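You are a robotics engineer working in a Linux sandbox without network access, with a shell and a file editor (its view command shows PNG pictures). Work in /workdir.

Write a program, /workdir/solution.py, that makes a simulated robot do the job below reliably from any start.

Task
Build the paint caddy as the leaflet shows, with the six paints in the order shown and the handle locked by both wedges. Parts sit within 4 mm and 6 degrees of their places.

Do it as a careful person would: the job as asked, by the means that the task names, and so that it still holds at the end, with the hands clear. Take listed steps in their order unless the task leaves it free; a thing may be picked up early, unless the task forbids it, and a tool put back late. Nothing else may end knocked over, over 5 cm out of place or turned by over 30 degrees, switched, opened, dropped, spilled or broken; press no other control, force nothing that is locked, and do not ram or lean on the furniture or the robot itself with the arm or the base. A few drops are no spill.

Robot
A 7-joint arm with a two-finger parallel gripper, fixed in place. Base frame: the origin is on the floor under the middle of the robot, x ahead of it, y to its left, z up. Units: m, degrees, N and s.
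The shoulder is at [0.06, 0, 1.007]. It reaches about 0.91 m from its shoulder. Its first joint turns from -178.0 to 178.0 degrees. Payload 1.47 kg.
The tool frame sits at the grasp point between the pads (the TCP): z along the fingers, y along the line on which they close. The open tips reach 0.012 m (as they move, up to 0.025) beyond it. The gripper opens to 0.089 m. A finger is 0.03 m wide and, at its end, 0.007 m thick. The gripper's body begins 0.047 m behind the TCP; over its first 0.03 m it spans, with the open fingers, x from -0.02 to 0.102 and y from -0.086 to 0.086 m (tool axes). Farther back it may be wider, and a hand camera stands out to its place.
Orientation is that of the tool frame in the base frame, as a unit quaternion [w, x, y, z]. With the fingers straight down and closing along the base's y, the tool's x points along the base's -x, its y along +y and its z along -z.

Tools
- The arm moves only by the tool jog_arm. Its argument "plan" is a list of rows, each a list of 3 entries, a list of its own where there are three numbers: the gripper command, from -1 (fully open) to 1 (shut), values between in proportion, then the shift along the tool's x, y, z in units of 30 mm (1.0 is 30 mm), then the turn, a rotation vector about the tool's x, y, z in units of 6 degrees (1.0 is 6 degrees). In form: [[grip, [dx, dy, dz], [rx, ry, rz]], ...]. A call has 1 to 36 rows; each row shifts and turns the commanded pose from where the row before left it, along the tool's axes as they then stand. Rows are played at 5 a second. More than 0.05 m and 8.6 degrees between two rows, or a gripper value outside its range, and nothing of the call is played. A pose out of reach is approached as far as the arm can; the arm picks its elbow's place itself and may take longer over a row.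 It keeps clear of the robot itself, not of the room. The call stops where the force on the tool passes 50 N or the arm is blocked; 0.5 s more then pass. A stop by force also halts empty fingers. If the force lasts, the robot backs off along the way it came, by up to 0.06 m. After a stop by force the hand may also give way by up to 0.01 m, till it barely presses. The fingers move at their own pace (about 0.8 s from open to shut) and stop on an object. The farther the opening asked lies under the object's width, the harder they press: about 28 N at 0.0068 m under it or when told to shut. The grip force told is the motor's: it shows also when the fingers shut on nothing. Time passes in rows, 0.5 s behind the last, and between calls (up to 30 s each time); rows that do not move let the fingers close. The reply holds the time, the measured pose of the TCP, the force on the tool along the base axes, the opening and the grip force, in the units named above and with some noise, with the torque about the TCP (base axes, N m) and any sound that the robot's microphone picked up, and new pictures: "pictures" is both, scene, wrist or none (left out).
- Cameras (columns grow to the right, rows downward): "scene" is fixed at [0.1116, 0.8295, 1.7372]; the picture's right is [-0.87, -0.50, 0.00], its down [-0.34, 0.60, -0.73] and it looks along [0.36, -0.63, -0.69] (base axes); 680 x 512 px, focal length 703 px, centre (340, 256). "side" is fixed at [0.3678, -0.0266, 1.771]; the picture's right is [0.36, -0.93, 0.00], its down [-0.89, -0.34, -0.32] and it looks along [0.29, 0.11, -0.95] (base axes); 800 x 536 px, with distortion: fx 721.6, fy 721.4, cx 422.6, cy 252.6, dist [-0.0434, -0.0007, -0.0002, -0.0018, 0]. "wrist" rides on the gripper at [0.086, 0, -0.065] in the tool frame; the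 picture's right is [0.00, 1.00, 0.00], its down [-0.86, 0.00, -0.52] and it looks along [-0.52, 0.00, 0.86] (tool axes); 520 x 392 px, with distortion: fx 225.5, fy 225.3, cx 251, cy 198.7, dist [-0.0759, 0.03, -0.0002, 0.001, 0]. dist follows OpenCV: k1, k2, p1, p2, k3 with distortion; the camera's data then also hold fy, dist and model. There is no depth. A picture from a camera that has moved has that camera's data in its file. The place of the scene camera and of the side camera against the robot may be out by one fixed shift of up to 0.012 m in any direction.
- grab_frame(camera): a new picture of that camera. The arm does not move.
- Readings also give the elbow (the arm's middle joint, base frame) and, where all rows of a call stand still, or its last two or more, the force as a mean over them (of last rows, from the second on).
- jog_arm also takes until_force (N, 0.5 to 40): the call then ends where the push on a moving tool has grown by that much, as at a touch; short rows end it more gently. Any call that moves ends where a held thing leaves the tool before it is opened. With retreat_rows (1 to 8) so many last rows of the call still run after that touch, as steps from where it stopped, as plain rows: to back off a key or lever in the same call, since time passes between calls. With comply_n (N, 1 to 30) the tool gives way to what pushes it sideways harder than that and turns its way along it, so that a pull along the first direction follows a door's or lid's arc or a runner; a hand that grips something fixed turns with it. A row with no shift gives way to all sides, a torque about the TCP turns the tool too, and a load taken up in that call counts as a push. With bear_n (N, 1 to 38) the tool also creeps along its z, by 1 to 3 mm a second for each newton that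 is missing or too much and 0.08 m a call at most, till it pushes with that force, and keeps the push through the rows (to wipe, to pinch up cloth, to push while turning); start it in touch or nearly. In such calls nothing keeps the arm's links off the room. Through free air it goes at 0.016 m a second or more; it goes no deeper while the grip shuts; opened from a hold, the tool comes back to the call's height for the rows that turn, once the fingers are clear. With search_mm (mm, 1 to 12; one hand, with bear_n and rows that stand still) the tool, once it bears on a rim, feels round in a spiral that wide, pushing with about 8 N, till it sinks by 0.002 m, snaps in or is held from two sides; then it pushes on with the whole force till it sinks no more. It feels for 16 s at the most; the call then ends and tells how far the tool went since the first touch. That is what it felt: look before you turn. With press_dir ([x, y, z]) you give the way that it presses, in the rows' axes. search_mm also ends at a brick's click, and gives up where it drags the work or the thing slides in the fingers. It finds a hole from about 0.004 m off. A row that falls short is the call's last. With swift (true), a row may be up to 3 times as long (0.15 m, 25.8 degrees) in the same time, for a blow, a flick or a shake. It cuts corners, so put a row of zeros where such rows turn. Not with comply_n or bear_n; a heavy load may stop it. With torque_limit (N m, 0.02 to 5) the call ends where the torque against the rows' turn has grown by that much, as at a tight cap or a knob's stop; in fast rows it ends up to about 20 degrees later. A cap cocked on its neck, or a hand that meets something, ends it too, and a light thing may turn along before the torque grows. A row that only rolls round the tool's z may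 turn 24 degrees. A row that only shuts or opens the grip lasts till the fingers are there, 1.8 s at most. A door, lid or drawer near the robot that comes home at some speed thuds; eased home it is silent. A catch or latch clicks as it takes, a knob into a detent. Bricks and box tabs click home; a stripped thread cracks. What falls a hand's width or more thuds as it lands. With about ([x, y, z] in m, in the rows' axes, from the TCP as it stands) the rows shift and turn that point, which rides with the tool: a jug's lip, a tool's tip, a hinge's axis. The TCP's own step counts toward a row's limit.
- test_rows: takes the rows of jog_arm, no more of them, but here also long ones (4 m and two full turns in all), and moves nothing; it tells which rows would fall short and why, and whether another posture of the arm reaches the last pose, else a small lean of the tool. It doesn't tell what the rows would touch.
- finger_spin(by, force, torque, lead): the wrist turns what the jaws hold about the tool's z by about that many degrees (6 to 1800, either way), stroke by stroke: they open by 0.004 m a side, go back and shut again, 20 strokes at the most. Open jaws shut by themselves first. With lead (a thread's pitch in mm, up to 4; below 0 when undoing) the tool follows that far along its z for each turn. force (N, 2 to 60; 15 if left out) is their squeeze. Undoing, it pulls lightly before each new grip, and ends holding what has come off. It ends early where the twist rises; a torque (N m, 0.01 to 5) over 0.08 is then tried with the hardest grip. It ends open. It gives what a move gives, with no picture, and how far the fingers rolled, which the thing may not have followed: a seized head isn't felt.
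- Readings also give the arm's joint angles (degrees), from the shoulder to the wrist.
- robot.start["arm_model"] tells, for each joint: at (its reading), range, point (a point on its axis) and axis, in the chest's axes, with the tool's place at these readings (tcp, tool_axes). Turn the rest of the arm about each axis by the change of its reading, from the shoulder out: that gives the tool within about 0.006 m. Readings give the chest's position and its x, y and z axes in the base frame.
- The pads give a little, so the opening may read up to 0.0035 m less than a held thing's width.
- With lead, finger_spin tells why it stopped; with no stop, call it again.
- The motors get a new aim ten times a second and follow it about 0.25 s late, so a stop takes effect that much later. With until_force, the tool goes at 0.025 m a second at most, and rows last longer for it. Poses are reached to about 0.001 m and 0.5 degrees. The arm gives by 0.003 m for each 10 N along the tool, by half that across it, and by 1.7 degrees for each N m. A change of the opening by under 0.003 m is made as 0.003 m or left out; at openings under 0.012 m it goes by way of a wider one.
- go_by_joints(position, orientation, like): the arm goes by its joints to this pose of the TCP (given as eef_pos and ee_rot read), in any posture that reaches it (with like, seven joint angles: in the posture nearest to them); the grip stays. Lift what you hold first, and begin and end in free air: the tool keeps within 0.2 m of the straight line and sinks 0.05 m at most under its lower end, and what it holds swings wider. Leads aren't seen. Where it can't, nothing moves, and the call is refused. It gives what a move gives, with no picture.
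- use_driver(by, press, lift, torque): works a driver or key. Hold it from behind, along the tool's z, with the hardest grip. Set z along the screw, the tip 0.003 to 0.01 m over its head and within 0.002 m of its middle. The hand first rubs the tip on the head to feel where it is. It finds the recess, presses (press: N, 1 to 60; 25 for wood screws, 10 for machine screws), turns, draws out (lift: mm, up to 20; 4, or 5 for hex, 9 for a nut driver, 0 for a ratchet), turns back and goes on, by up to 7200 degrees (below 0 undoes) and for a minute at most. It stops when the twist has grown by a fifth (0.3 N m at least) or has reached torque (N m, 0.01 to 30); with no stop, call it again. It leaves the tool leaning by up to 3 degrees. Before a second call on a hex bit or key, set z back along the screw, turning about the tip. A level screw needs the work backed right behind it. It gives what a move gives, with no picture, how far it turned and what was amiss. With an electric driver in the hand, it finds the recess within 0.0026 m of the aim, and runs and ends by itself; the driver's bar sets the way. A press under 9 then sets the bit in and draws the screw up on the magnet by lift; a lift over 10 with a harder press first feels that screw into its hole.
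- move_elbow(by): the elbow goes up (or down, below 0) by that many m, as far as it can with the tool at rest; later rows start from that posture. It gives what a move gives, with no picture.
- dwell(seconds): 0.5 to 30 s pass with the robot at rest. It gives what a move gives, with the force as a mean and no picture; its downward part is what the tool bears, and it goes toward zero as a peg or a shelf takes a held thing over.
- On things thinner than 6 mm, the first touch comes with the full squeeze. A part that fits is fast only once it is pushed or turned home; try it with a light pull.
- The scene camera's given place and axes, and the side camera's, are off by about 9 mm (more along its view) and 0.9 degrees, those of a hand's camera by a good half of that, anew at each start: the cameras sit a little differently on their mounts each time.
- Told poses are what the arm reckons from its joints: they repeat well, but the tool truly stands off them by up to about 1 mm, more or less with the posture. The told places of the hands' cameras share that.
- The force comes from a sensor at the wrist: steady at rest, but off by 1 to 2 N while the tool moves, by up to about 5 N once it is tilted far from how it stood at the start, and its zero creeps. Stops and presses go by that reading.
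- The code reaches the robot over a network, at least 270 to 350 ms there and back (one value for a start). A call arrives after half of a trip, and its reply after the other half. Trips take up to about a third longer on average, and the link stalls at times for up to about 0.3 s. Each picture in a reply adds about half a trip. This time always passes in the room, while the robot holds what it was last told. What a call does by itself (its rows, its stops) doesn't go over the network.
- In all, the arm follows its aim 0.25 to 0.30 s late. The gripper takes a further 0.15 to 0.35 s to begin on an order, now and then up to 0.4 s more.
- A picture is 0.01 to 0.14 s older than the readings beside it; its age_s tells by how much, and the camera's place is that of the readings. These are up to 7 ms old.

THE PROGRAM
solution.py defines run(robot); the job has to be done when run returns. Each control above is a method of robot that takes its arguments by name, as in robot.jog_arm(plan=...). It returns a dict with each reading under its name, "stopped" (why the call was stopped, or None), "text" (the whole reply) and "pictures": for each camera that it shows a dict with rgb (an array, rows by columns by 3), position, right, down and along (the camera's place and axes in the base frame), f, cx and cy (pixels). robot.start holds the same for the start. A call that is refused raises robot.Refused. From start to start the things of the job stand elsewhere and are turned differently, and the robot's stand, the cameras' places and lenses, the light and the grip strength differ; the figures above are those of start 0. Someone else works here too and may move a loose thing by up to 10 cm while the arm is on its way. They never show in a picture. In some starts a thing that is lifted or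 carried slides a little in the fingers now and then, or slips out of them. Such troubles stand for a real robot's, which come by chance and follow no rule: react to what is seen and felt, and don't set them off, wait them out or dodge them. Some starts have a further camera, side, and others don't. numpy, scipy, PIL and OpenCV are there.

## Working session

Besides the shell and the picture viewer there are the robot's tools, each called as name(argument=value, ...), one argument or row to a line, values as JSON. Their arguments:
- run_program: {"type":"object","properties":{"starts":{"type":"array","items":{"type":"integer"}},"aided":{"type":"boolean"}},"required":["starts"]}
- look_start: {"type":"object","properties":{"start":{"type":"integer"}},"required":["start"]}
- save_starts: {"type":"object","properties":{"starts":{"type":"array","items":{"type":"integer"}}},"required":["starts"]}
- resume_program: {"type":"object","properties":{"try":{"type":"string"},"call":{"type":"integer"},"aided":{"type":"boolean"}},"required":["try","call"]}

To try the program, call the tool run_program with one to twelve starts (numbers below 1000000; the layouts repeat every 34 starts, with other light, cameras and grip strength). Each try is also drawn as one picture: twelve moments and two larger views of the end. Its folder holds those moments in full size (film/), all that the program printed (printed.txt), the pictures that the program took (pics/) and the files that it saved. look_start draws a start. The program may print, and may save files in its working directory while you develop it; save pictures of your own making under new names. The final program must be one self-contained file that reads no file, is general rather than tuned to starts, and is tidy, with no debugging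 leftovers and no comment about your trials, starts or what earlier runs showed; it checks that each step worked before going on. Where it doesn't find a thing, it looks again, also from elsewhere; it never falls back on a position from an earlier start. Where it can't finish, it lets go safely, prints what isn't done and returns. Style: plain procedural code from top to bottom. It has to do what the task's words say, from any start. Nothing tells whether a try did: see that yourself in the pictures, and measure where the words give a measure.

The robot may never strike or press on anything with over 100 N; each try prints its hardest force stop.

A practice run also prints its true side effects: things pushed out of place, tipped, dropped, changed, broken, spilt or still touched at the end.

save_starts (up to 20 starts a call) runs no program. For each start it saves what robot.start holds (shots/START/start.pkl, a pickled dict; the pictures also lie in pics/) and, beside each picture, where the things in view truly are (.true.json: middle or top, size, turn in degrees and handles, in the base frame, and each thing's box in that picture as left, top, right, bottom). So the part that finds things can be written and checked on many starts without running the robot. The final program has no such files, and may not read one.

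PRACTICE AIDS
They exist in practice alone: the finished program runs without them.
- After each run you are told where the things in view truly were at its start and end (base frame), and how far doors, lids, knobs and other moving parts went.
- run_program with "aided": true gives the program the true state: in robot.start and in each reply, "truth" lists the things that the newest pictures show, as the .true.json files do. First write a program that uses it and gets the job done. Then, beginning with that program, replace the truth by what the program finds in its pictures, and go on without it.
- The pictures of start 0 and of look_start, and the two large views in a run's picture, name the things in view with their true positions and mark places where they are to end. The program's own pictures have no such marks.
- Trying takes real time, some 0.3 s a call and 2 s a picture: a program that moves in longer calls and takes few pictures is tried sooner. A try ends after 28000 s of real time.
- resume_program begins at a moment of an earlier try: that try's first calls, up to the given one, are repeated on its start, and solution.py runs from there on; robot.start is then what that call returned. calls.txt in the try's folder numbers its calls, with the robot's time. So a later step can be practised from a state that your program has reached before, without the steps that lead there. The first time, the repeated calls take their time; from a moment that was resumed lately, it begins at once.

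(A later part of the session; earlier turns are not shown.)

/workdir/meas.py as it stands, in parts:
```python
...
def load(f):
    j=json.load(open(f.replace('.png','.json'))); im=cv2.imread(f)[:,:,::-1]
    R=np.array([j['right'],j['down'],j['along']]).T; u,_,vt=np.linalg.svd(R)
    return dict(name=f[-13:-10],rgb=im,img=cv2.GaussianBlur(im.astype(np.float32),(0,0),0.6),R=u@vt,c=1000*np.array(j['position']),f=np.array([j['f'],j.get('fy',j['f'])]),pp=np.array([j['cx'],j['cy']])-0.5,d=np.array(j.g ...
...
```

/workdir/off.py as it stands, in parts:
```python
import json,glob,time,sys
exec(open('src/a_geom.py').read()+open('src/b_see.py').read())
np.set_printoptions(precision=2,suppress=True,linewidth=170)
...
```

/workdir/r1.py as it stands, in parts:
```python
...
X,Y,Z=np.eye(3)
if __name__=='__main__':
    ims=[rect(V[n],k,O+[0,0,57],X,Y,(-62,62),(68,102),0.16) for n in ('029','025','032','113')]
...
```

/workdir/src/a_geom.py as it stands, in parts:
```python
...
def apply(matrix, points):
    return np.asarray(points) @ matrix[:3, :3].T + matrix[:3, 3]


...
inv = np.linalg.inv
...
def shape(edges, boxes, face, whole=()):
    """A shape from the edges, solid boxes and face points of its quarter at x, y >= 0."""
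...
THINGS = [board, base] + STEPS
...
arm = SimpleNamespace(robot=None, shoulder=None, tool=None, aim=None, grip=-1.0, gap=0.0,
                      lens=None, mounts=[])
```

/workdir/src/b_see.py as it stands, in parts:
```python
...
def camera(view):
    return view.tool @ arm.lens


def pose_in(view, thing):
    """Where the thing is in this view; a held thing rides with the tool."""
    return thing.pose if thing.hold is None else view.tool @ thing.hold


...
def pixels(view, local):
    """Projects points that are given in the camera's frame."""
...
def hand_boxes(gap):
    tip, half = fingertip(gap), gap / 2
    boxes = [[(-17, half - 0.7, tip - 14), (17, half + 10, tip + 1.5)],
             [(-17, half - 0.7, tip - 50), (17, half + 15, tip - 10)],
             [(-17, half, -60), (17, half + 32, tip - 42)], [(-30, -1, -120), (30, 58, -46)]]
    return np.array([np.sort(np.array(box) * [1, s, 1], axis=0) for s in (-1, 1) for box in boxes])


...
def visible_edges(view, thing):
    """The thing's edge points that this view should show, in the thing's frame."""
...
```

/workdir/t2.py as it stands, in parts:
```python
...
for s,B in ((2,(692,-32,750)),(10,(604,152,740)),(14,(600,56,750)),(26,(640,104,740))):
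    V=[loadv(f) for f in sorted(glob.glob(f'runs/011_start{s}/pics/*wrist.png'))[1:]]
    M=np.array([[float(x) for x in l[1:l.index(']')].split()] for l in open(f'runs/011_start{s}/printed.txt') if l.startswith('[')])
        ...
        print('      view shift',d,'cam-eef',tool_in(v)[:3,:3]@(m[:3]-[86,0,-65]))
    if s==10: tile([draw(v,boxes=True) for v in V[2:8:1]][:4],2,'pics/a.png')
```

```bash
cd /workdir; ls runs/012_start3 | head -30; grep -v truth runs/012_start3/printed.txt | cut -c1-190 | head -130
```

```text
calls.txt
film
film.png
log.pkl
pics
printed.txt
solution.py
state_112.pkl
state_136.pkl
state_160.pkl
state_184.pkl
state_208.pkl
state_21.pkl
state_232.pkl
state_256.pkl
state_280.pkl
state_46.pkl
state_85.pkl
#7 t21   fit work board  [ 6.04  2.1   9.5  -0.   -0.   -0.07] sup 0.91 [606.04  52.1  749.5   -0.    -0.    -0.07]
#21 t47 ===== front side
#25 t58   fit front side  [ 0.2  -0.27  0.17 -0.01 -0.01  0.06] sup 0.99 [-44.78 255.44   0.17  -0.01   0.     0.08]
#27 t63   move ok   [-44.12 255.4   56.74   0.14   0.13  90.01] err [-0.05  0.66 -0.57  0.17  0.01  0.06] F [0.6, 0.4, -0.1] [-0.06, 0.1, 0.01]  
#30 t68   shut 6.0 27.5 [0.5, 0.1, -0.1]
#32 t72   fit front side HELD [-0.39  0.38  0.01  0.04 -0.01 -0.02] sup 0.78 
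#34 t78   fit front side HELD [ 0.06 -0.03  0.04  0.02  0.02 -0.03] sup 0.84 
#34 t78   fit base  [ 0.25  0.21 -0.    0.01 -0.02  0.03] sup 0.89 
#36 t85   move ok   [-47.58   0.34  66.93  -0.01   0.26   0.04] err [ 0.34 -0.36  0.89  0.26 -0.01 -0.04] F [0.4, 0.4, -0.4] [-0.06, 0.06, 0.0]  
#38 t87   fit front side HELD [ 0.05 -0.02  0.02  0.02 -0.05 -0.03] sup 0.84 
#38 t87   fit base  [-0.05 -0.3  -0.19 -0.03  0.02 -0.05] sup 0.89 
#40 t92   move ok   [-46.88   0.59  51.69  -0.03   0.25   0.12] err [ 0.62  0.36  0.31  0.25 -0.03 -0.12] F [0.4, -0.1, -0.2] [0.02, 0.06, 0.01]  
#41 t95   move ok   [-47.19   0.11  12.69  -0.03   0.25   0.12] err [ 0.13  0.06  0.31  0.25 -0.03 -0.12] F [0.5, -0.1, -0.2] [0.01, 0.08, 0.0]  
#42 t98   move STOP [-46.99   0.21   9.29  -0.03   0.25   0.12] err [ 0.23  0.26 -0.    0.25 -0.03 -0.12] F [0.8, -0.1, 0.2] [0.01, 0.1, 0.01]  
#46 t104   fit base  [-0.09 -0.    0.07  0.    0.01  0.08] sup 0.91 
#46 t104   fit front side  [ 0.22 -0.32 -0.88  0.13 -0.38 -0.2 ] sup 0.84 [-46.68  -0.04   8.33   0.1   -0.13  -0.16]
#46 t104 ===== back side
#52 t115   fit back side  [ 0.03  0.9   0.11 -0.01 -0.01  0.09] sup 0.97 [ 10.11 256.05   0.35   0.01  -0.01  -0.01]
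#54 t122   move ok   [ 10.42 256.36  56.42   0.14   0.11  89.95] err [ 0.31  0.32 -0.07  0.17  0.01  0.04] F [0.8, 0.4, -0.2] [-0.06, 0.13, 0.01]  
#57 t126   shut 6.0 27.4 [0.9, 0.3, -0.4]
#59 t129   fit back side HELD [-0.74  0.34  0.01  0.09 -0.05 -0.09] sup 0.81 
#61 t135   fit back side HELD [ 0.04 -0.05  0.07  0.07 -0.04  0.03] sup 0.83 
#61 t135   fit base  [-0.14  0.12  0.21 -0.01 -0.01  0.03] sup 0.86 
#63 t142   move ok   [47.95  0.32 67.17 -0.08  0.33 -0.01] err [ 0.43  1.26  0.54  0.33 -0.08  0.01] F [0.5, 0.1, -0.5] [-0.01, 0.08, 0.01]  
#65 t145   fit back side HELD [-0.   -0.04  0.1   0.06  0.03  0.  ] sup 0.74 
#65 t145   fit base  [-0.06 -0.16 -0.07 -0.01 -0.01  0.05] sup 0.88 
#67 t149   move STOP [47.88  0.26 58.53 -0.05 -0.24  0.02] err [ 0.3   0.64  0.03 -0.24 -0.05 -0.02] F [0.0, -0.3, 0.0] [0.09, 0.09, 0.04]  
#69 t151   fit back side HELD [ 0.02 -0.    0.03  0.07  0.01 -0.02] sup 0.81 
#69 t151   fit base  [ 0.1   0.16  0.14 -0.   -0.03  0.01] sup 0.90 
#71 t155   move STOP [47.77  0.01 58.23 -0.03 -0.14  0.03] err [ 0.04  0.63  0.03 -0.14 -0.03 -0.03] F [0.1, 0.1, -0.4] [0.02, 0.12, 0.04]  
#73 t157   fit back side HELD [-0.05 -0.06 -0.05  0.    0.05 -0.03] sup 0.87 
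#73 t157   fit base  [-0.05 -0.15 -0.01 -0.   -0.01 -0.01] sup 0.86 
#75 t161   move STOP [48.17  0.65 58.87  0.02 -0.13  0.07] err [ 0.63  0.34  0.01 -0.13  0.02 -0.07] F [0.1, 0.2, 0.0] [0.0, 0.12, 0.04]  
#77 t163   fit back side HELD [ 0.11 -0.01  0.04  0.05  0.05  0.  ] sup 0.83 
#77 t163   fit base  [ 0.06  0.11  0.02  0.   -0.04 -0.01] sup 0.84 
#79 t168   move ok   [47.47  0.41 52.69 -0.02 -0.12 -0.  ] err [ 0.43  1.05 -0.68 -0.12 -0.02  0.  ] F [0.4, 0.1, -0.3] [-0.01, 0.11, 0.0]  
#80 t172   move ok   [47.4   0.03 13.09 -0.02 -0.12 -0.  ] err [ 0.05  0.28 -0.08 -0.12 -0.02  0.  ] F [0.5, 0.0, -0.5] [0.0, 0.08, 0.01]  
#81 t175   move STOP [47.61  0.22  8.78  0.06 -0.04 -0.  ] err [ 0.16  0.57 -0.05 -0.04  0.06  0.  ] F [0.3, -0.3, 0.4] [0.07, 0.08, 0.02]  
#85 t181   fit base  [ 0.32 -0.03 -0.04  0.01  0.02  0.  ] sup 0.83 
#85 t181   fit back side  [ 0.88  0.06 -0.54  0.02 -0.36 -0.04] sup 0.82 [48.17  0.31  8.31  0.08 -0.42 -0.05]
#85 t181 ===== divider
#91 t190   fit divider  [-0.25 -0.42 -0.27  0.01 -0.01  0.06] sup 0.95 [ 64.94 255.2   -0.25   0.04   0.06  -0.1 ]
#93 t195   move ok   [ 64.97 229.04  55.63  -0.04  -0.09  89.89] err [-0.12  0.01  0.1  -0.15 -0.01  0.02] F [0.4, 0.2, -0.1] [-0.02, 0.07, 0.0]  
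#96 t199   shut 6.0 27.2 [0.4, 0.3, 0.0]
#98 t203   fit divider HELD [-0.15  0.04 -0.16 -0.01  0.04  0.06] sup 0.79 
#100 t209   fit divider HELD [ 0.06  0.1   0.04  0.   -0.02 -0.03] sup 0.79 
#100 t209   fit base  [-0.02 -0.11 -0.09  0.01 -0.03 -0.05] sup 0.83 
#102 t216   move ok   [ 0.7  -0.1  67.73 -0.1  -0.06 13.88] err [-0.12  0.46 -0.02 -0.04 -0.1   0.12] F [0.5, -0.1, -0.4] [0.0, 0.09, 0.01]  
#104 t218   fit divider HELD [ 0.26  0.12  0.12  0.   -0.   -0.12] sup 0.84 
#104 t218   fit base  [-0.04 -0.15 -0.16  0.    0.01 -0.07] sup 0.86 
#106 t223   move ok   [ 0.8  -0.08 51.87 -0.11 -0.06  0.17] err [ 0.04  0.82  0.08 -0.06 -0.11 -0.17] F [0.5, -0.4, -0.6] [0.06, 0.09, 0.02]  
#107 t227   move ok   [ 0.53  0.03 12.87 -0.11 -0.06  0.17] err [ 0.15  0.55  0.08 -0.06 -0.11 -0.17] F [0.9, -0.1, -0.5] [0.03, 0.14, 0.02]  
#108 t229   move STOP [ 0.73 -0.11  9.14  0.05 -0.06  0.17] err [-0.15  0.75  0.05 -0.06  0.05 -0.17] F [0.4, -0.3, 0.1] [0.13, 0.09, 0.02]  
#112 t235   fit base  [ 0.18  0.11 -0.04  0.01 -0.    0.15] sup 0.84 
#112 t235   fit divider  [-0.03  0.88  0.7   0.18  0.17 -0.38] sup 0.68 [ 0.52  0.67  9.89  0.22  0.11 -0.36]
#112 t235 ===== deck
#118 t245   fit deck  [ 0.16 -0.06  0.14 -0.04  0.03  0.01] sup 0.96 [  32.   -254.93   10.05   -0.04    0.13   -0.15]
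#120 t250   move ok   [  32.22 -227.98   25.38    0.28    0.21   41.04] err [ 0.05  0.11 -0.36  0.27  0.02 -0.19] F [0.8, -0.2, 0.0] [0.04, 0.14, 0.01]  
#123 t255   shut 48.9 27.2 [1.0, 0.0, 0.1]
#125 t259   fit deck HELD [ 0.28  0.28  0.38 -0.15 -0.28  0.46] sup 0.91 
#128 t266   fit deck HELD [-0.19 -0.05  0.13 -0.07  0.02 -0.06] sup 0.85 
#128 t266   fit base  [ 0.6  -0.16  0.02 -0.01  0.   -0.18] sup 0.82 
#130 t272   move ok   [ -0.25   0.24 161.49   0.21   0.02   0.19] err [-0.13 -0.36 -1.59  0.17  0.13 -0.19] F [0.7, -0.1, -0.8] [0.04, 0.11, 0.0]  
#131 t279   move ok   [ 0.19  0.56 65.39  0.21  0.02  0.19] err [ 0.41 -0.32 -1.49  0.17  0.13 -0.19] F [0.9, 0.1, -0.5] [0.01, 0.15, 0.01]  
#132 t281   move ok   [ 0.24  0.48 59.83 -0.08  0.15  0.19] err [ 0.49 -0.26 -2.78  0.04 -0.17 -0.19] F [0.7, 0.0, 1.7] [-0.06, 0.25, -0.03]  
#136 t287   fit base  [ 0.08  0.06  0.07  0.03 -0.03  0.13] sup 0.77 
#136 t287   fit deck  [-0.2  -0.14  0.06 -0.01  0.04  0.01] sup 0.98 [-0.    0.32 59.82 -0.13  0.22  0.07]
#136 t287 ===== green paint
#142 t298   fit green paint  [ 0.26  0.21 -0.03 -0.03  0.01  0.  ] sup 0.92 [-151.43 -324.89    0.55   -0.03    0.01    0.  ]
#144 t303   move ok   [-151.97 -324.95  108.23    0.01   -0.04  -90.02] err [ 0.07  0.54 -0.67  0.03  0.02  0.02] F [0.7, 0.0, -0.3] [0.01, 0.12, 0.02]  
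#147 t306   shut 25.5 27.6 [0.7, 0.0, -0.4]
#149 t310   fit green paint HELD [-0.15  0.16  0.    0.11  0.09 -0.  ] sup 0.95 
#152 t319   fit green paint HELD [ 0.11  0.07 -0.01 -0.01  0.14  0.  ] sup 0.86 
#152 t319   fit base  [-0.44  0.29 -0.03 -0.   -0.   -0.07] sup 0.83 
#152 t319   fit deck  [-0.07  0.07 -0.17  0.01 -0.    0.11] sup 0.97 [-0.08  0.39 59.65 -0.12  0.22  0.18]
#154 t324   move ok   [23.47 53.86 58.47  0.02  0.12  0.13] err [ 0.95  0.05 -1.65  0.1  -0.14  0.05] F [0.6, 0.3, -0.8] [-0.04, 0.12, 0.01]  
#155 t328   move ok   [23.27 54.35 14.57  0.02  0.12  0.13] err [ 0.37  0.08 -1.75  0.1  -0.14  0.05] F [0.7, 0.0, -0.8] [0.01, 0.11, 0.01]  
#156 t330   move ok   [23.55 54.75  9.07  0.02  0.12  0.13] err [-0.04 -0.22 -3.25  0.1  -0.14  0.05] F [0.7, 0.1, 1.7] [-0.04, 0.2, 0.01]  
#160 t336   fit base  [ 1.23  0.84 -0.09 -0.01  0.02  0.93] sup 0.85 
#160 t336   fit green paint  [-0.02  0.34 -1.17 -0.3  -0.05 -0.  ] sup 0.98 [23.16 53.87  8.02 -0.27  0.05 -0.79]
#160 t336 ===== blue paint
#166 t347   fit blue paint  [-0.3   0.03 -0.09 -0.01 -0.   -0.  ] sup 0.92 [ -84.64 -184.65    0.24   -0.01   -0.     -0.  ]
#168 t352   move ok   [ -84.55 -184.38  107.78    0.11   -0.01   -0.19] err [ 0.09 -0.27 -0.54  0.11  0.01  0.19] F [0.8, -0.1, -0.3] [0.02, 0.14, 0.01]  
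#171 t356   shut 25.2 27.7 [0.8, -0.2, -0.3]
#173 t360   fit blue paint HELD [-0.29  0.25 -0.1  -0.09  0.05 -0.  ] sup 0.82 
#176 t368   fit blue paint HELD [-0.04 -0.04  0.03 -0.07  0.05 -0.  ] sup 0.81 
#176 t368   fit base  [-1.59 -0.8  -0.05 -0.04  0.05 -0.61] sup 0.75 
#176 t368   fit deck  [ 0.66 -0.32  0.13  0.02  0.02 -0.32] sup 0.92 [ 0.59  0.07 59.78 -0.1   0.24 -0.14]
#178 t373   move ok   [24.73 -0.46 57.55 -0.13  0.08  0.08] err [ 0.19  0.51 -0.54 -0.03  0.16 -0.22] F [1.2, -0.1, -0.8] [0.02, 0.22, 0.01]  
#179 t376   move ok   [24.59 -0.33 13.75 -0.13  0.08  0.08] err [ 0.22  0.31 -0.74 -0.03  0.16 -0.22] F [0.6, 0.0, -0.9] [0.01, 0.11, 0.01]  
#180 t379   move ok   [25.1  -0.02  9.24 -0.02 -0.04  0.08] err [ 0.53  0.2  -3.24  0.08  0.28 -0.22] F [0.2, -0.1, 1.8] [0.03, 0.16, 0.01]  
#184 t385   fit base  [-0.31 -0.1  -0.01 -0.01  0.06 -0.08] sup 0.77 
#184 t385   fit blue paint  [ 0.12 -0.13 -0.34 -0.05 -0.11  0.  ] sup 1.00 [25.53 -0.01  8.94 -0.06 -0.21  0.16]
#184 t385 ===== purple paint
#190 t396   fit purple paint  [ 0.15 -0.   -0.    0.01 -0.01  0.  ] sup 0.97 [-150.94 -254.24    0.05    0.01   -0.01    0.  ]
#192 t400   move ok   [-151.14 -254.24  107.08   -0.1     0.09   89.98] err [-0.   -0.2  -0.02 -0.   -0.12  0.02] F [1.3, 0.1, 0.0] [-0.01, 0.21, 0.02]  
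#195 t405   shut 25.5 28.6 [1.3, 0.1, -0.1]
#197 t409   fit purple paint HELD [-0.43  0.23 -0.08  0.03  0.07 -0.  ] sup 0.79 
#200 t417   fit purple paint HELD [-0.03 -0.01 -0.07  0.07  0.08 -0.  ] sup 0.75 
#200 t417   fit base  [-0.06 -0.91  0.   -0.   -0.01  0.08] sup 0.93 
#200 t417   fit deck  [ 0.53  1.13 -0.07 -0.    0.    0.01] sup 0.93 [ 1.12  1.2  59.7  -0.1   0.24 -0.13]
#202 t422   move ok   [ 24.19 -51.97  57.75  -0.17   0.35  -0.1 ] err [ 0.89 -0.31 -0.75  0.11 -0.07 -0.03] F [0.9, 0.3, -1.2] [-0.04, 0.15, 0.01]  
#203 t426   move ok   [ 24.38 -53.24  13.75  -0.17   0.35  -0.1 ] err [-0.3   0.07 -0.74  0.11 -0.07 -0.03] F [1.2, -0.1, -1.2] [0.03, 0.2, 0.01]  
#204 t429   move STOP [ 24.59 -52.43   9.15  -0.17   0.35  -0.1 ] err [ 0.51  0.29 -0.03  0.11 -0.07 -0.03] F [0.8, 0.2, -0.3] [0.0, 0.12, 0.01]  
#208 t435   fit base  [ 1.45  1.07  0.09 -0.    0.01 -0.66] sup 0.79 
#208 t435   fit purple paint  [-0.78 -0.55 -0.99  0.1  -0.02  0.  ] sup 0.98 [ 22.97 -53.8    8.08  -0.07   0.32   0.56]
#208 t435 ===== red paint
#214 t446   fit red paint  [ 0.06 -0.06 -0.11 -0.03  0.   -0.  ] sup 0.91 [ -79.57 -326.05    0.08   -0.03    0.     -0.  ]
#216 t451   move ok   [ -79.96 -326.05  107.22    0.04    0.03  -89.76] err [ 0.    0.38 -0.14  0.01 -0.04 -0.24] F [1.1, 0.0, -0.2] [0.0, 0.18, 0.01]  
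#219 t456   shut 25.2 27.4 [0.8, 0.2, -0.1]
#221 t460   fit red paint HELD [-0.2   0.16  0.09  0.11  0.06  0.  ] sup 0.82 
#224 t468   fit red paint HELD [ 0.1  -0.07 -0.03  0.02  0.12  0.  ] sup 0.88 
#224 t468   fit base  [-1.51 -0.26  0.16  0.01  0.01  0.5 ] sup 0.67 
#224 t468   fit deck  [-0.45 -1.11  0.24 -0.   -0.01  0.04] sup 0.91 [ 0.68  0.09 59.94 -0.11  0.23 -0.08]
#226 t473   move ok   [-22.14  53.97  57.35  -0.18   0.01  -0.42] err [ 0.13  0.01 -0.52  0.22  0.07  0.34] F [0.7, 0.1, -1.2] [0.0, 0.13, 0.01]  
#227 t477   move ok   [-21.97  54.45  13.75  -0.1    0.09   0.07] err [-0.28 -0.48 -0.93  0.14 -0.01 -0.15] F [0.9, 0.2, -1.1] [-0.03, 0.15, 0.01]  
#228 t480   move STOP [-22.17  54.46   9.45  -0.1    0.09   0.07] err [-0.29 -0.3  -0.    0.14 -0.01 -0.15] F [0.8, 0.1, 0.0] [0.01, 0.09, 0.01]  
#232 t486   fit base  [ 1.76  0.38 -0.22 -0.01 -0.01  0.99] sup 0.88 
#232 t486   fit red paint  [-0.05  0.27 -1.67 -0.2  -0.03  0.  ] sup 0.98 [-23.04  54.74   8.01  -0.29   0.07  -0.92]
#232 t486 ===== orange paint
#238 t497   fit orange paint  [ 0.27 -0.41  0.05 -0.   -0.02 -0.  ] sup 0.98 [-155.1  -182.53   -0.09   -0.     -0.02   -0.  ]
#240 t501   move ok   [-154.79 -182.63  107.45    0.05    0.1    -0.05] err [ 0.32  0.1  -0.54  0.05 -0.1   0.05] F [0.4, -0.1, -0.1] [0.01, 0.08, 0.02]  
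#243 t506   shut 25.5 27.8 [0.5, -0.1, -0.1]
#245 t509   fit orange paint HELD [-0.47  0.25 -0.2   0.03  0.16 -0.  ] sup 0.79 
#248 t517   fit orange paint HELD [-0.16 -0.03  0.08  0.03  0.01 -0.  ] sup 0.86 
#248 t517   fit base  [-1.1  -0.86 -0.    0.01  0.04 -0.9 ] sup 0.72 
#248 t517   fit deck  [-0.35  0.26 -0.    0.01  0.    0.03] sup 0.94 [ 0.33  0.34 59.94 -0.1   0.23 -0.06]
#250 t522   move ok   [-23.22   0.52  57.2   -0.13   0.36   0.16] err [-0.06 -0.1  -0.21 -0.03 -0.13 -0.21] F [0.5, 0.2, -1.1] [-0.02, 0.1, 0.01]  
#251 t525   move ok   [-23.88  -0.37  14.    -0.24   0.36   0.16] err [-0.55  0.5  -1.   -0.15 -0.13 -0.21] F [0.6, 0.2, -1.4] [-0.03, 0.11, 0.01]  
#252 t528   move STOP [-23.76   0.15   9.1   -0.13   0.24   0.16] err [-0.62  0.19  0.03 -0.03 -0.01 -0.21] F [0.6, -0.1, 0.1] [0.01, 0.07, 0.01]  
```

View /workdir/runs/012_start3/film.png

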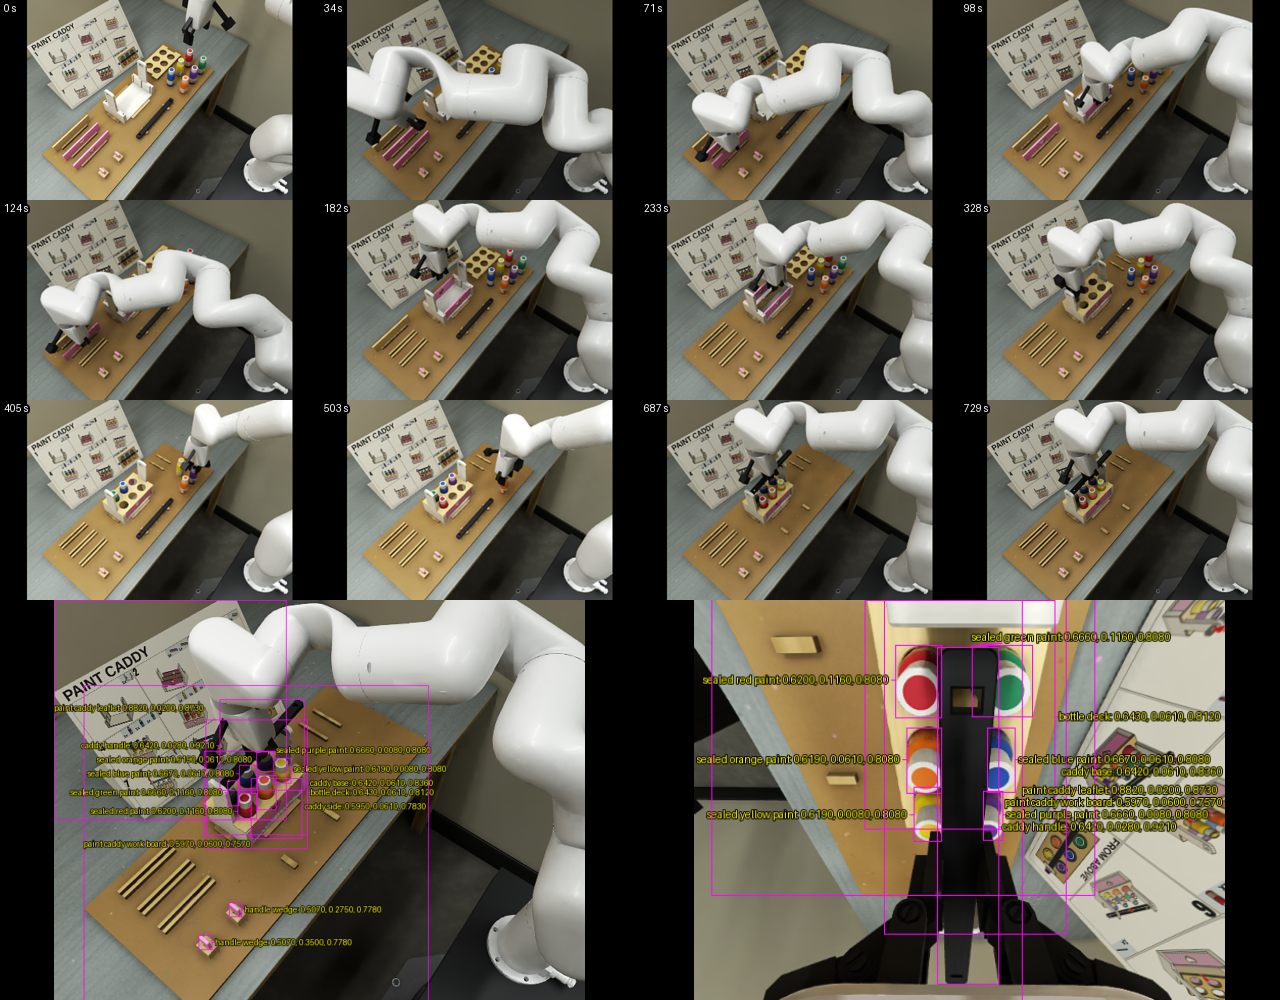

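```bash
cd /workdir && sed -n '/===== handle/,$p' runs/012_start3/printed.txt | grep -v "truth sealed\|truth caddy side" | cut -c1-170 | head -64
cat > dv.py <<'E'
import pickle,sys,glob
exec(open('src/a_geom.py').read()+open('src/b_see.py').read())
np.set_printoptions(precision=2,suppress=True,linewidth=170)
def restore(b):
    s=pickle.loads(b); arm.lens=s['lens']
    for t in THINGS: vars(t).update({k:v for k,v in s['things'][t.name].items() if k not in('seat','rack')})
class Run:
    def __init__(s,r):
        s.r='runs/'+r; s.log=pickle.load(open(s.r+'/log.pkl','rb')); s.f=sorted(glob.glob(s.r+'/pics/*wrist.png'))
        s.f=s.f[-len(s.log):]; s.calls=[l['call'] for l in s.log]
    def view(s,c,when='after'):
        i=s.calls.index(c); l=s.log[i]; rgb=cv2.imread(s.f[i])[:,:,::-1]
        v=SimpleNamespace(rgb=rgb,image=cv2.GaussianBlur(rgb.astype(np.float32),(0,0),0.6),name=s.r[5:]+' #%d'%c,**{k:l[k] for k in('tool','gap','dist','focal','centre')})
        if when: restore(l.get(when,l['before']))
        return v
def draw(v,things=None,s=2,boxes=False):
    im=cv2.resize(np.ascontiguousarray(v.rgb),None,fx=s,fy=s,interpolation=cv2.INTER_CUBIC)
    for t in THINGS if things is None else things:
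        if t.pose is None: continue
        e=visible_edges(v,t)
        for u in pixels(v,apply(inv(camera(v))@pose_in(v,t),e[:,:3])): cv2.circle(im,tuple(np.round(((u+.5)*s-.5)*16).astype(int)),14,(0,0,255) if t.hold is None else (0,255,0),-1,cv2.LINE_AA,4)
    if boxes:
        for b in hand_boxes(v.gap):
            c=np.array([[b[i,0],b[j,1],b[k,2]] for i in(0,1) for j in(0,1) for k in(0,1)])
            l=apply(inv(arm.lens),c)
            if l[:,2].min()<5: continue
            u=(pixels(v,l)*s).astype(np.int32); cv2.polylines(im,[cv2.convexHull(u)],True,(255,0,0))
    cv2.putText(im,v.name,(4,14),0,0.5,(255,0,0))
    return im
def tile(ims,cols,out='pics/a.png'):
    h=max(i.shape[0] for i in ims);w=max(i.shape[1] for i in ims)
    W=np.zeros((h*((len(ims)+cols-1)//cols),w*cols,3),np.uint8)
    for i,m in enumerate(ims): W[h*(i//cols):h*(i//cols)+m.shape[0],w*(i%cols):w*(i%cols)+m.shape[1]]=m
    cv2.imwrite(out,W[:,:,::-1])
if __name__=='__main__' and sys.argv[0]=='dv.py':
    R=Run(sys.argv[1]); s=float(sys.argv[2]); cs=[int(c) for c in sys.argv[4:]]
    tile([draw(R.view(c),s=s) for c in cs],int(sys.argv[3]))
E
python dv.py 012_start3 1.8 2 160 176 291 296 2>&1 | tail -3
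```

```text
#280 t582 ===== handle
#286 t592   fit handle  [ 0.15 -0.17  0.4  -0.01 -0.   -0.07] sup 0.89 [-139.41    1.77    9.99    0.03   -0.11   -0.57]
#288 t596   move ok   [-139.47   21.59   31.09   -0.05    0.13   89.45] err [-0.18 -0.21 -1.09  0.16 -0.15 -0.02] F [0.7, 0.0, -0.3] [0.01, 0.12, 0.01]  
#295 t607   fit handle  [-0.05  0.14  0.22  0.   -0.    0.13] sup 0.92 [-139.46    1.91   10.21    0.03   -0.11   -0.44]
#297 t611   move ok   [-138.97   21.58   30.49   -0.18    0.13   89.45] err [-0.32  0.38 -0.27  0.08 -0.23  0.11] F [0.8, -0.1, -0.3] [0.02, 0.13, 0.01]  
#300 t615   shut 18.0 27.4 [0.8, 0.1, -0.1]
#302 t619    truth caddy handle [-141.    0.   31.] -90.0 0
#302 t619   fit handle HELD [-0.55  0.15 -0.33 -0.01  0.16  0.02] sup 0.71 
#304 t624    truth caddy handle [ -1. -34. 214.] -89.0 9
#304 t624   fit handle HELD [-0.27 -0.04 -0.21 -0.01  0.08 -0.02] sup 0.77 
#304 t624   fit base  [ 0.21 -0.17  0.   -0.    0.   -0.16] sup 0.86 
#305 t627   move ok   [ -1.07 -32.99 168.94  -8.16   0.13  -0.16] err [-0.97 -0.96 -0.03  0.15  0.14  0.15] F [0.9, 0.1, -0.1] [0.01, 0.14, -0.01]  
#306 t632   move STOP [ -0.31 -18.97 167.32  -8.09   0.05  -0.24] err [-0.01 -0.2  -0.48  0.07  0.21  0.24] F [1.1, -0.9, 1.0] [0.11, 0.01, -0.07]  
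#308 t635    truth caddy handle [ -1. -32. 174.] -90.0 9
#308 t635   fit handle HELD [-0.09 -0.01 -0.13 -0.    0.06 -0.01] sup 0.80 
#308 t635   fit base  [-0.91 -0.08 -0.01  0.   -0.   -0.16] sup 0.86 
#309 t636   move ok   [  0.12 -31.78 168.67  -8.11  -0.04   0.09] err [ 0.26  0.07  0.04 -0.04  0.19 -0.09] F [0.6, 0.6, -0.3] [-0.06, 0.1, -0.01]  
#310 t640   move STOP [  0.17 -22.97 167.57  -8.11  -0.04  -0.07] err [-0.02  0.19 -0.15 -0.03  0.19  0.07] F [1.6, -0.7, 0.1] [0.01, 0.1, -0.08]  
#312 t642    truth caddy handle [ -2. -32. 174.] -90.0 9
#312 t642   fit handle HELD [ 0.07  0.   -0.08 -0.    0.03 -0.01] sup 0.78 
#312 t642   fit base  [ 0.07  0.03 -0.   -0.    0.    0.08] sup 0.67 
#313 t644   move ok   [  0.35 -32.14 168.46  -8.16   0.05  -0.07] err [-0.06 -0.31  0.32  0.06  0.14  0.06] F [0.4, 0.2, -0.6] [-0.02, 0.08, 0.0]  
#314 t648   move STOP [  0.31 -19.05 167.24  -7.84  -0.11  -0.15] err [-0.04 -0.37 -0.48 -0.1   0.46  0.16] F [0.9, -0.3, 0.2] [0.02, 0.08, -0.03]  
#316 t651    truth caddy handle [ -2. -33. 174.] -90.0 9
#316 t651   fit handle HELD [-0.   -0.   -0.07  0.    0.04  0.  ] sup 0.81 
#316 t651   fit base  [ 0.22  0.09 -0.   -0.    0.    0.12] sup 0.67 
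#317 t652   move ok   [ -1.65 -32.31 168.75  -8.45   0.06  -0.19] err [-0.17 -0.86  0.16  0.08 -0.15  0.19] F [0.6, 0.2, -0.3] [-0.02, 0.09, -0.01]  
#318 t655   move STOP [ -0.77 -23.19 168.22  -8.37  -0.02  -0.43] err [ 0.02  0.09 -0.67  0.01 -0.07  0.43] F [1.5, -0.4, 0.2] [0.01, 0.04, -0.08]  
#320 t658    truth caddy handle [  0. -33. 173.] -90.0 9
#320 t658   fit handle HELD [ 0.02 -0.03 -0.06  0.    0.04 -0.02] sup 0.78 
#320 t658   fit base  [-0.12  0.27  0.   -0.   -0.   -0.01] sup 0.58 
#321 t659   move ok   [ -0.25 -32.37 169.89  -8.41   0.06  -0.16] err [-0.41 -0.17 -0.27  0.08 -0.11  0.15] F [0.4, 0.5, -0.6] [-0.07, 0.08, 0.0]  
#322 t663   move STOP [ -0.02 -19.62 168.33  -8.25   0.06  -0.24] err [-0.    0.09 -0.64  0.08  0.05  0.23] F [1.5, -0.6, 0.6] [0.1, 0.11, -0.07]  
#324 t666   fit handle HELD [ 0.02  0.01 -0.06  0.    0.03  0.01] sup 0.80 
#324 t666   fit base  [-0.14 -0.22  0.    0.   -0.    0.04] sup 0.58 
#325 t667   move ok   [ -0.56 -33.42 167.53  -8.38   0.07  -0.29] err [-1.1  -0.43  0.81  0.09 -0.08  0.28] F [0.5, 0.3, -0.6] [-0.05, 0.09, -0.01]  
#326 t670   move STOP [ -0.43 -26.34 167.07  -8.47  -0.02  -0.37] err [-0.01 -0.29  0.26  0.01 -0.17  0.37] F [0.8, -0.4, -0.3] [-0.04, 0.11, -0.02]  
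#328 t673    truth caddy divider [ 1.  0. 34.] -90.0 0
#328 t673    truth caddy handle [ -1. -32. 173.] -90.0 9
#328 t673   fit handle HELD [ 0.   -0.01 -0.01  0.    0.02 -0.  ] sup 0.84 
#328 t673   fit base  [-0.    0.31 -0.    0.   -0.   -0.09] sup 0.58 
#329 t674   move ok   [  0.48 -32.25 168.37  -8.45  -0.02   0.21] err [-0.04 -0.31  1.22 -0.03 -0.15 -0.21] F [0.9, 0.2, -0.7] [-0.02, 0.15, -0.01]  
#330 t678   move STOP [  0.68 -20.6  168.31  -8.28  -0.18  -0.04] err [-0.03 -0.06 -0.46 -0.18  0.02  0.05] F [1.0, 0.4, 0.9] [0.07, 0.09, -0.04]  
#332 t681    truth caddy handle [  0. -34. 173.] -90.0 9
#332 t681   fit handle HELD [ 0.02 -0.   -0.03  0.    0.02  0.01] sup 0.86 
#332 t681   fit base  [-0.1  -0.06  0.    0.   -0.   -0.11] sup 0.58 
#333 t682   move ok   [ -0.7  -33.16 167.38  -8.42  -0.02   0.23] err [-0.81 -0.09  0.93 -0.04 -0.12 -0.23] F [0.7, 0.6, -0.7] [-0.08, 0.11, 0.0]  
#334 t685   move STOP [ -0.42 -26.78 166.22  -8.5   -0.1    0.07] err [ 0.08  0.22  1.18 -0.11 -0.2  -0.06] F [1.2, -1.1, -0.4] [-0.01, 0.11, -0.05]  
#336 t688    truth caddy handle [  0. -32. 173.] -90.0 9
#336 t688   fit handle HELD [-0.02  0.   -0.03  0.    0.02 -0.  ] sup 0.86 
#336 t688   fit base  [ 0.06  0.01 -0.   -0.    0.   -0.05] sup 0.58 
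#337 t689   move ok   [  0.88 -32.18 167.01  -8.4   -0.02   0.28] err [ 0.21  0.06  1.14 -0.04 -0.1  -0.28] F [0.9, 0.1, -0.6] [-0.02, 0.16, -0.02]  
#338 t692   move STOP [  0.75 -26.1  166.35  -8.48  -0.1    0.12] err [ 0.01 -0.03  0.95 -0.11 -0.18 -0.11] F [1.0, -0.6, -0.4] [-0.03, 0.1, -0.03]  
#340 t695    truth bottle deck [ 1.  0. 63.] -90.0 0
#340 t695    truth caddy base [ 0.  0. 87.] -90.0 0
#340 t695   fit handle HELD [ 0.01 -0.   -0.01  0.   -0.   -0.01] sup 0.88 
#340 t695   fit base  [-0.05  0.49  0.   -0.   -0.    0.07] sup 0.58 
#341 t696   move ok   [ -0.51 -31.76 168.92  -8.4   -0.01   0.22] err [ 0.34  0.1   0.59 -0.03 -0.1  -0.22] F [0.7, 0.3, -0.8] [-0.05, 0.11, -0.02]  
#342 t699   move STOP [ -0.33 -26.68 167.65  -8.48  -0.09   0.06] err [ 0.03  0.32  1.14 -0.1  -0.18 -0.05] F [0.8, -0.8, -0.4] [-0.05, 0.06, -0.05]  
#344 t702    truth caddy handle [ -1. -33. 172.] -90.0 9
#344 t702   fit handle HELD [-0.03 -0.   -0.01  0.01 -0.   -0.  ] sup 0.88 
#344 t702   fit base  [ 0.08  0.07 -0.   -0.    0.   -0.01] sup 0.58 
#345 t703   move ok   [  1.01 -31.46 167.33  -8.4   -0.     0.23] err [ 0.88 -0.48  1.41 -0.02 -0.1  -0.23] F [0.6, 0.2, -0.6] [-0.03, 0.11, -0.01]  
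#346 t706   move STOP [  1.49 -26.74 166.41  -8.32  -0.09   0.07] err [-0.    0.03  1.63 -0.09 -0.02 -0.06] F [0.6, -0.7, -0.2] [-0.05, 0.07, -0.02]  
  File "/workdir/dv.py", line 12, in view
    i=s.calls.index(c); l=s.log[i]; rgb=cv2.imread(s.f[i])[:,:,::-1]
ValueError: 291 is not in list
```

```bash
cd /workdir && python dv.py 012_start3 1.8 2 160 176 289 304
```

```text
(no output)
```

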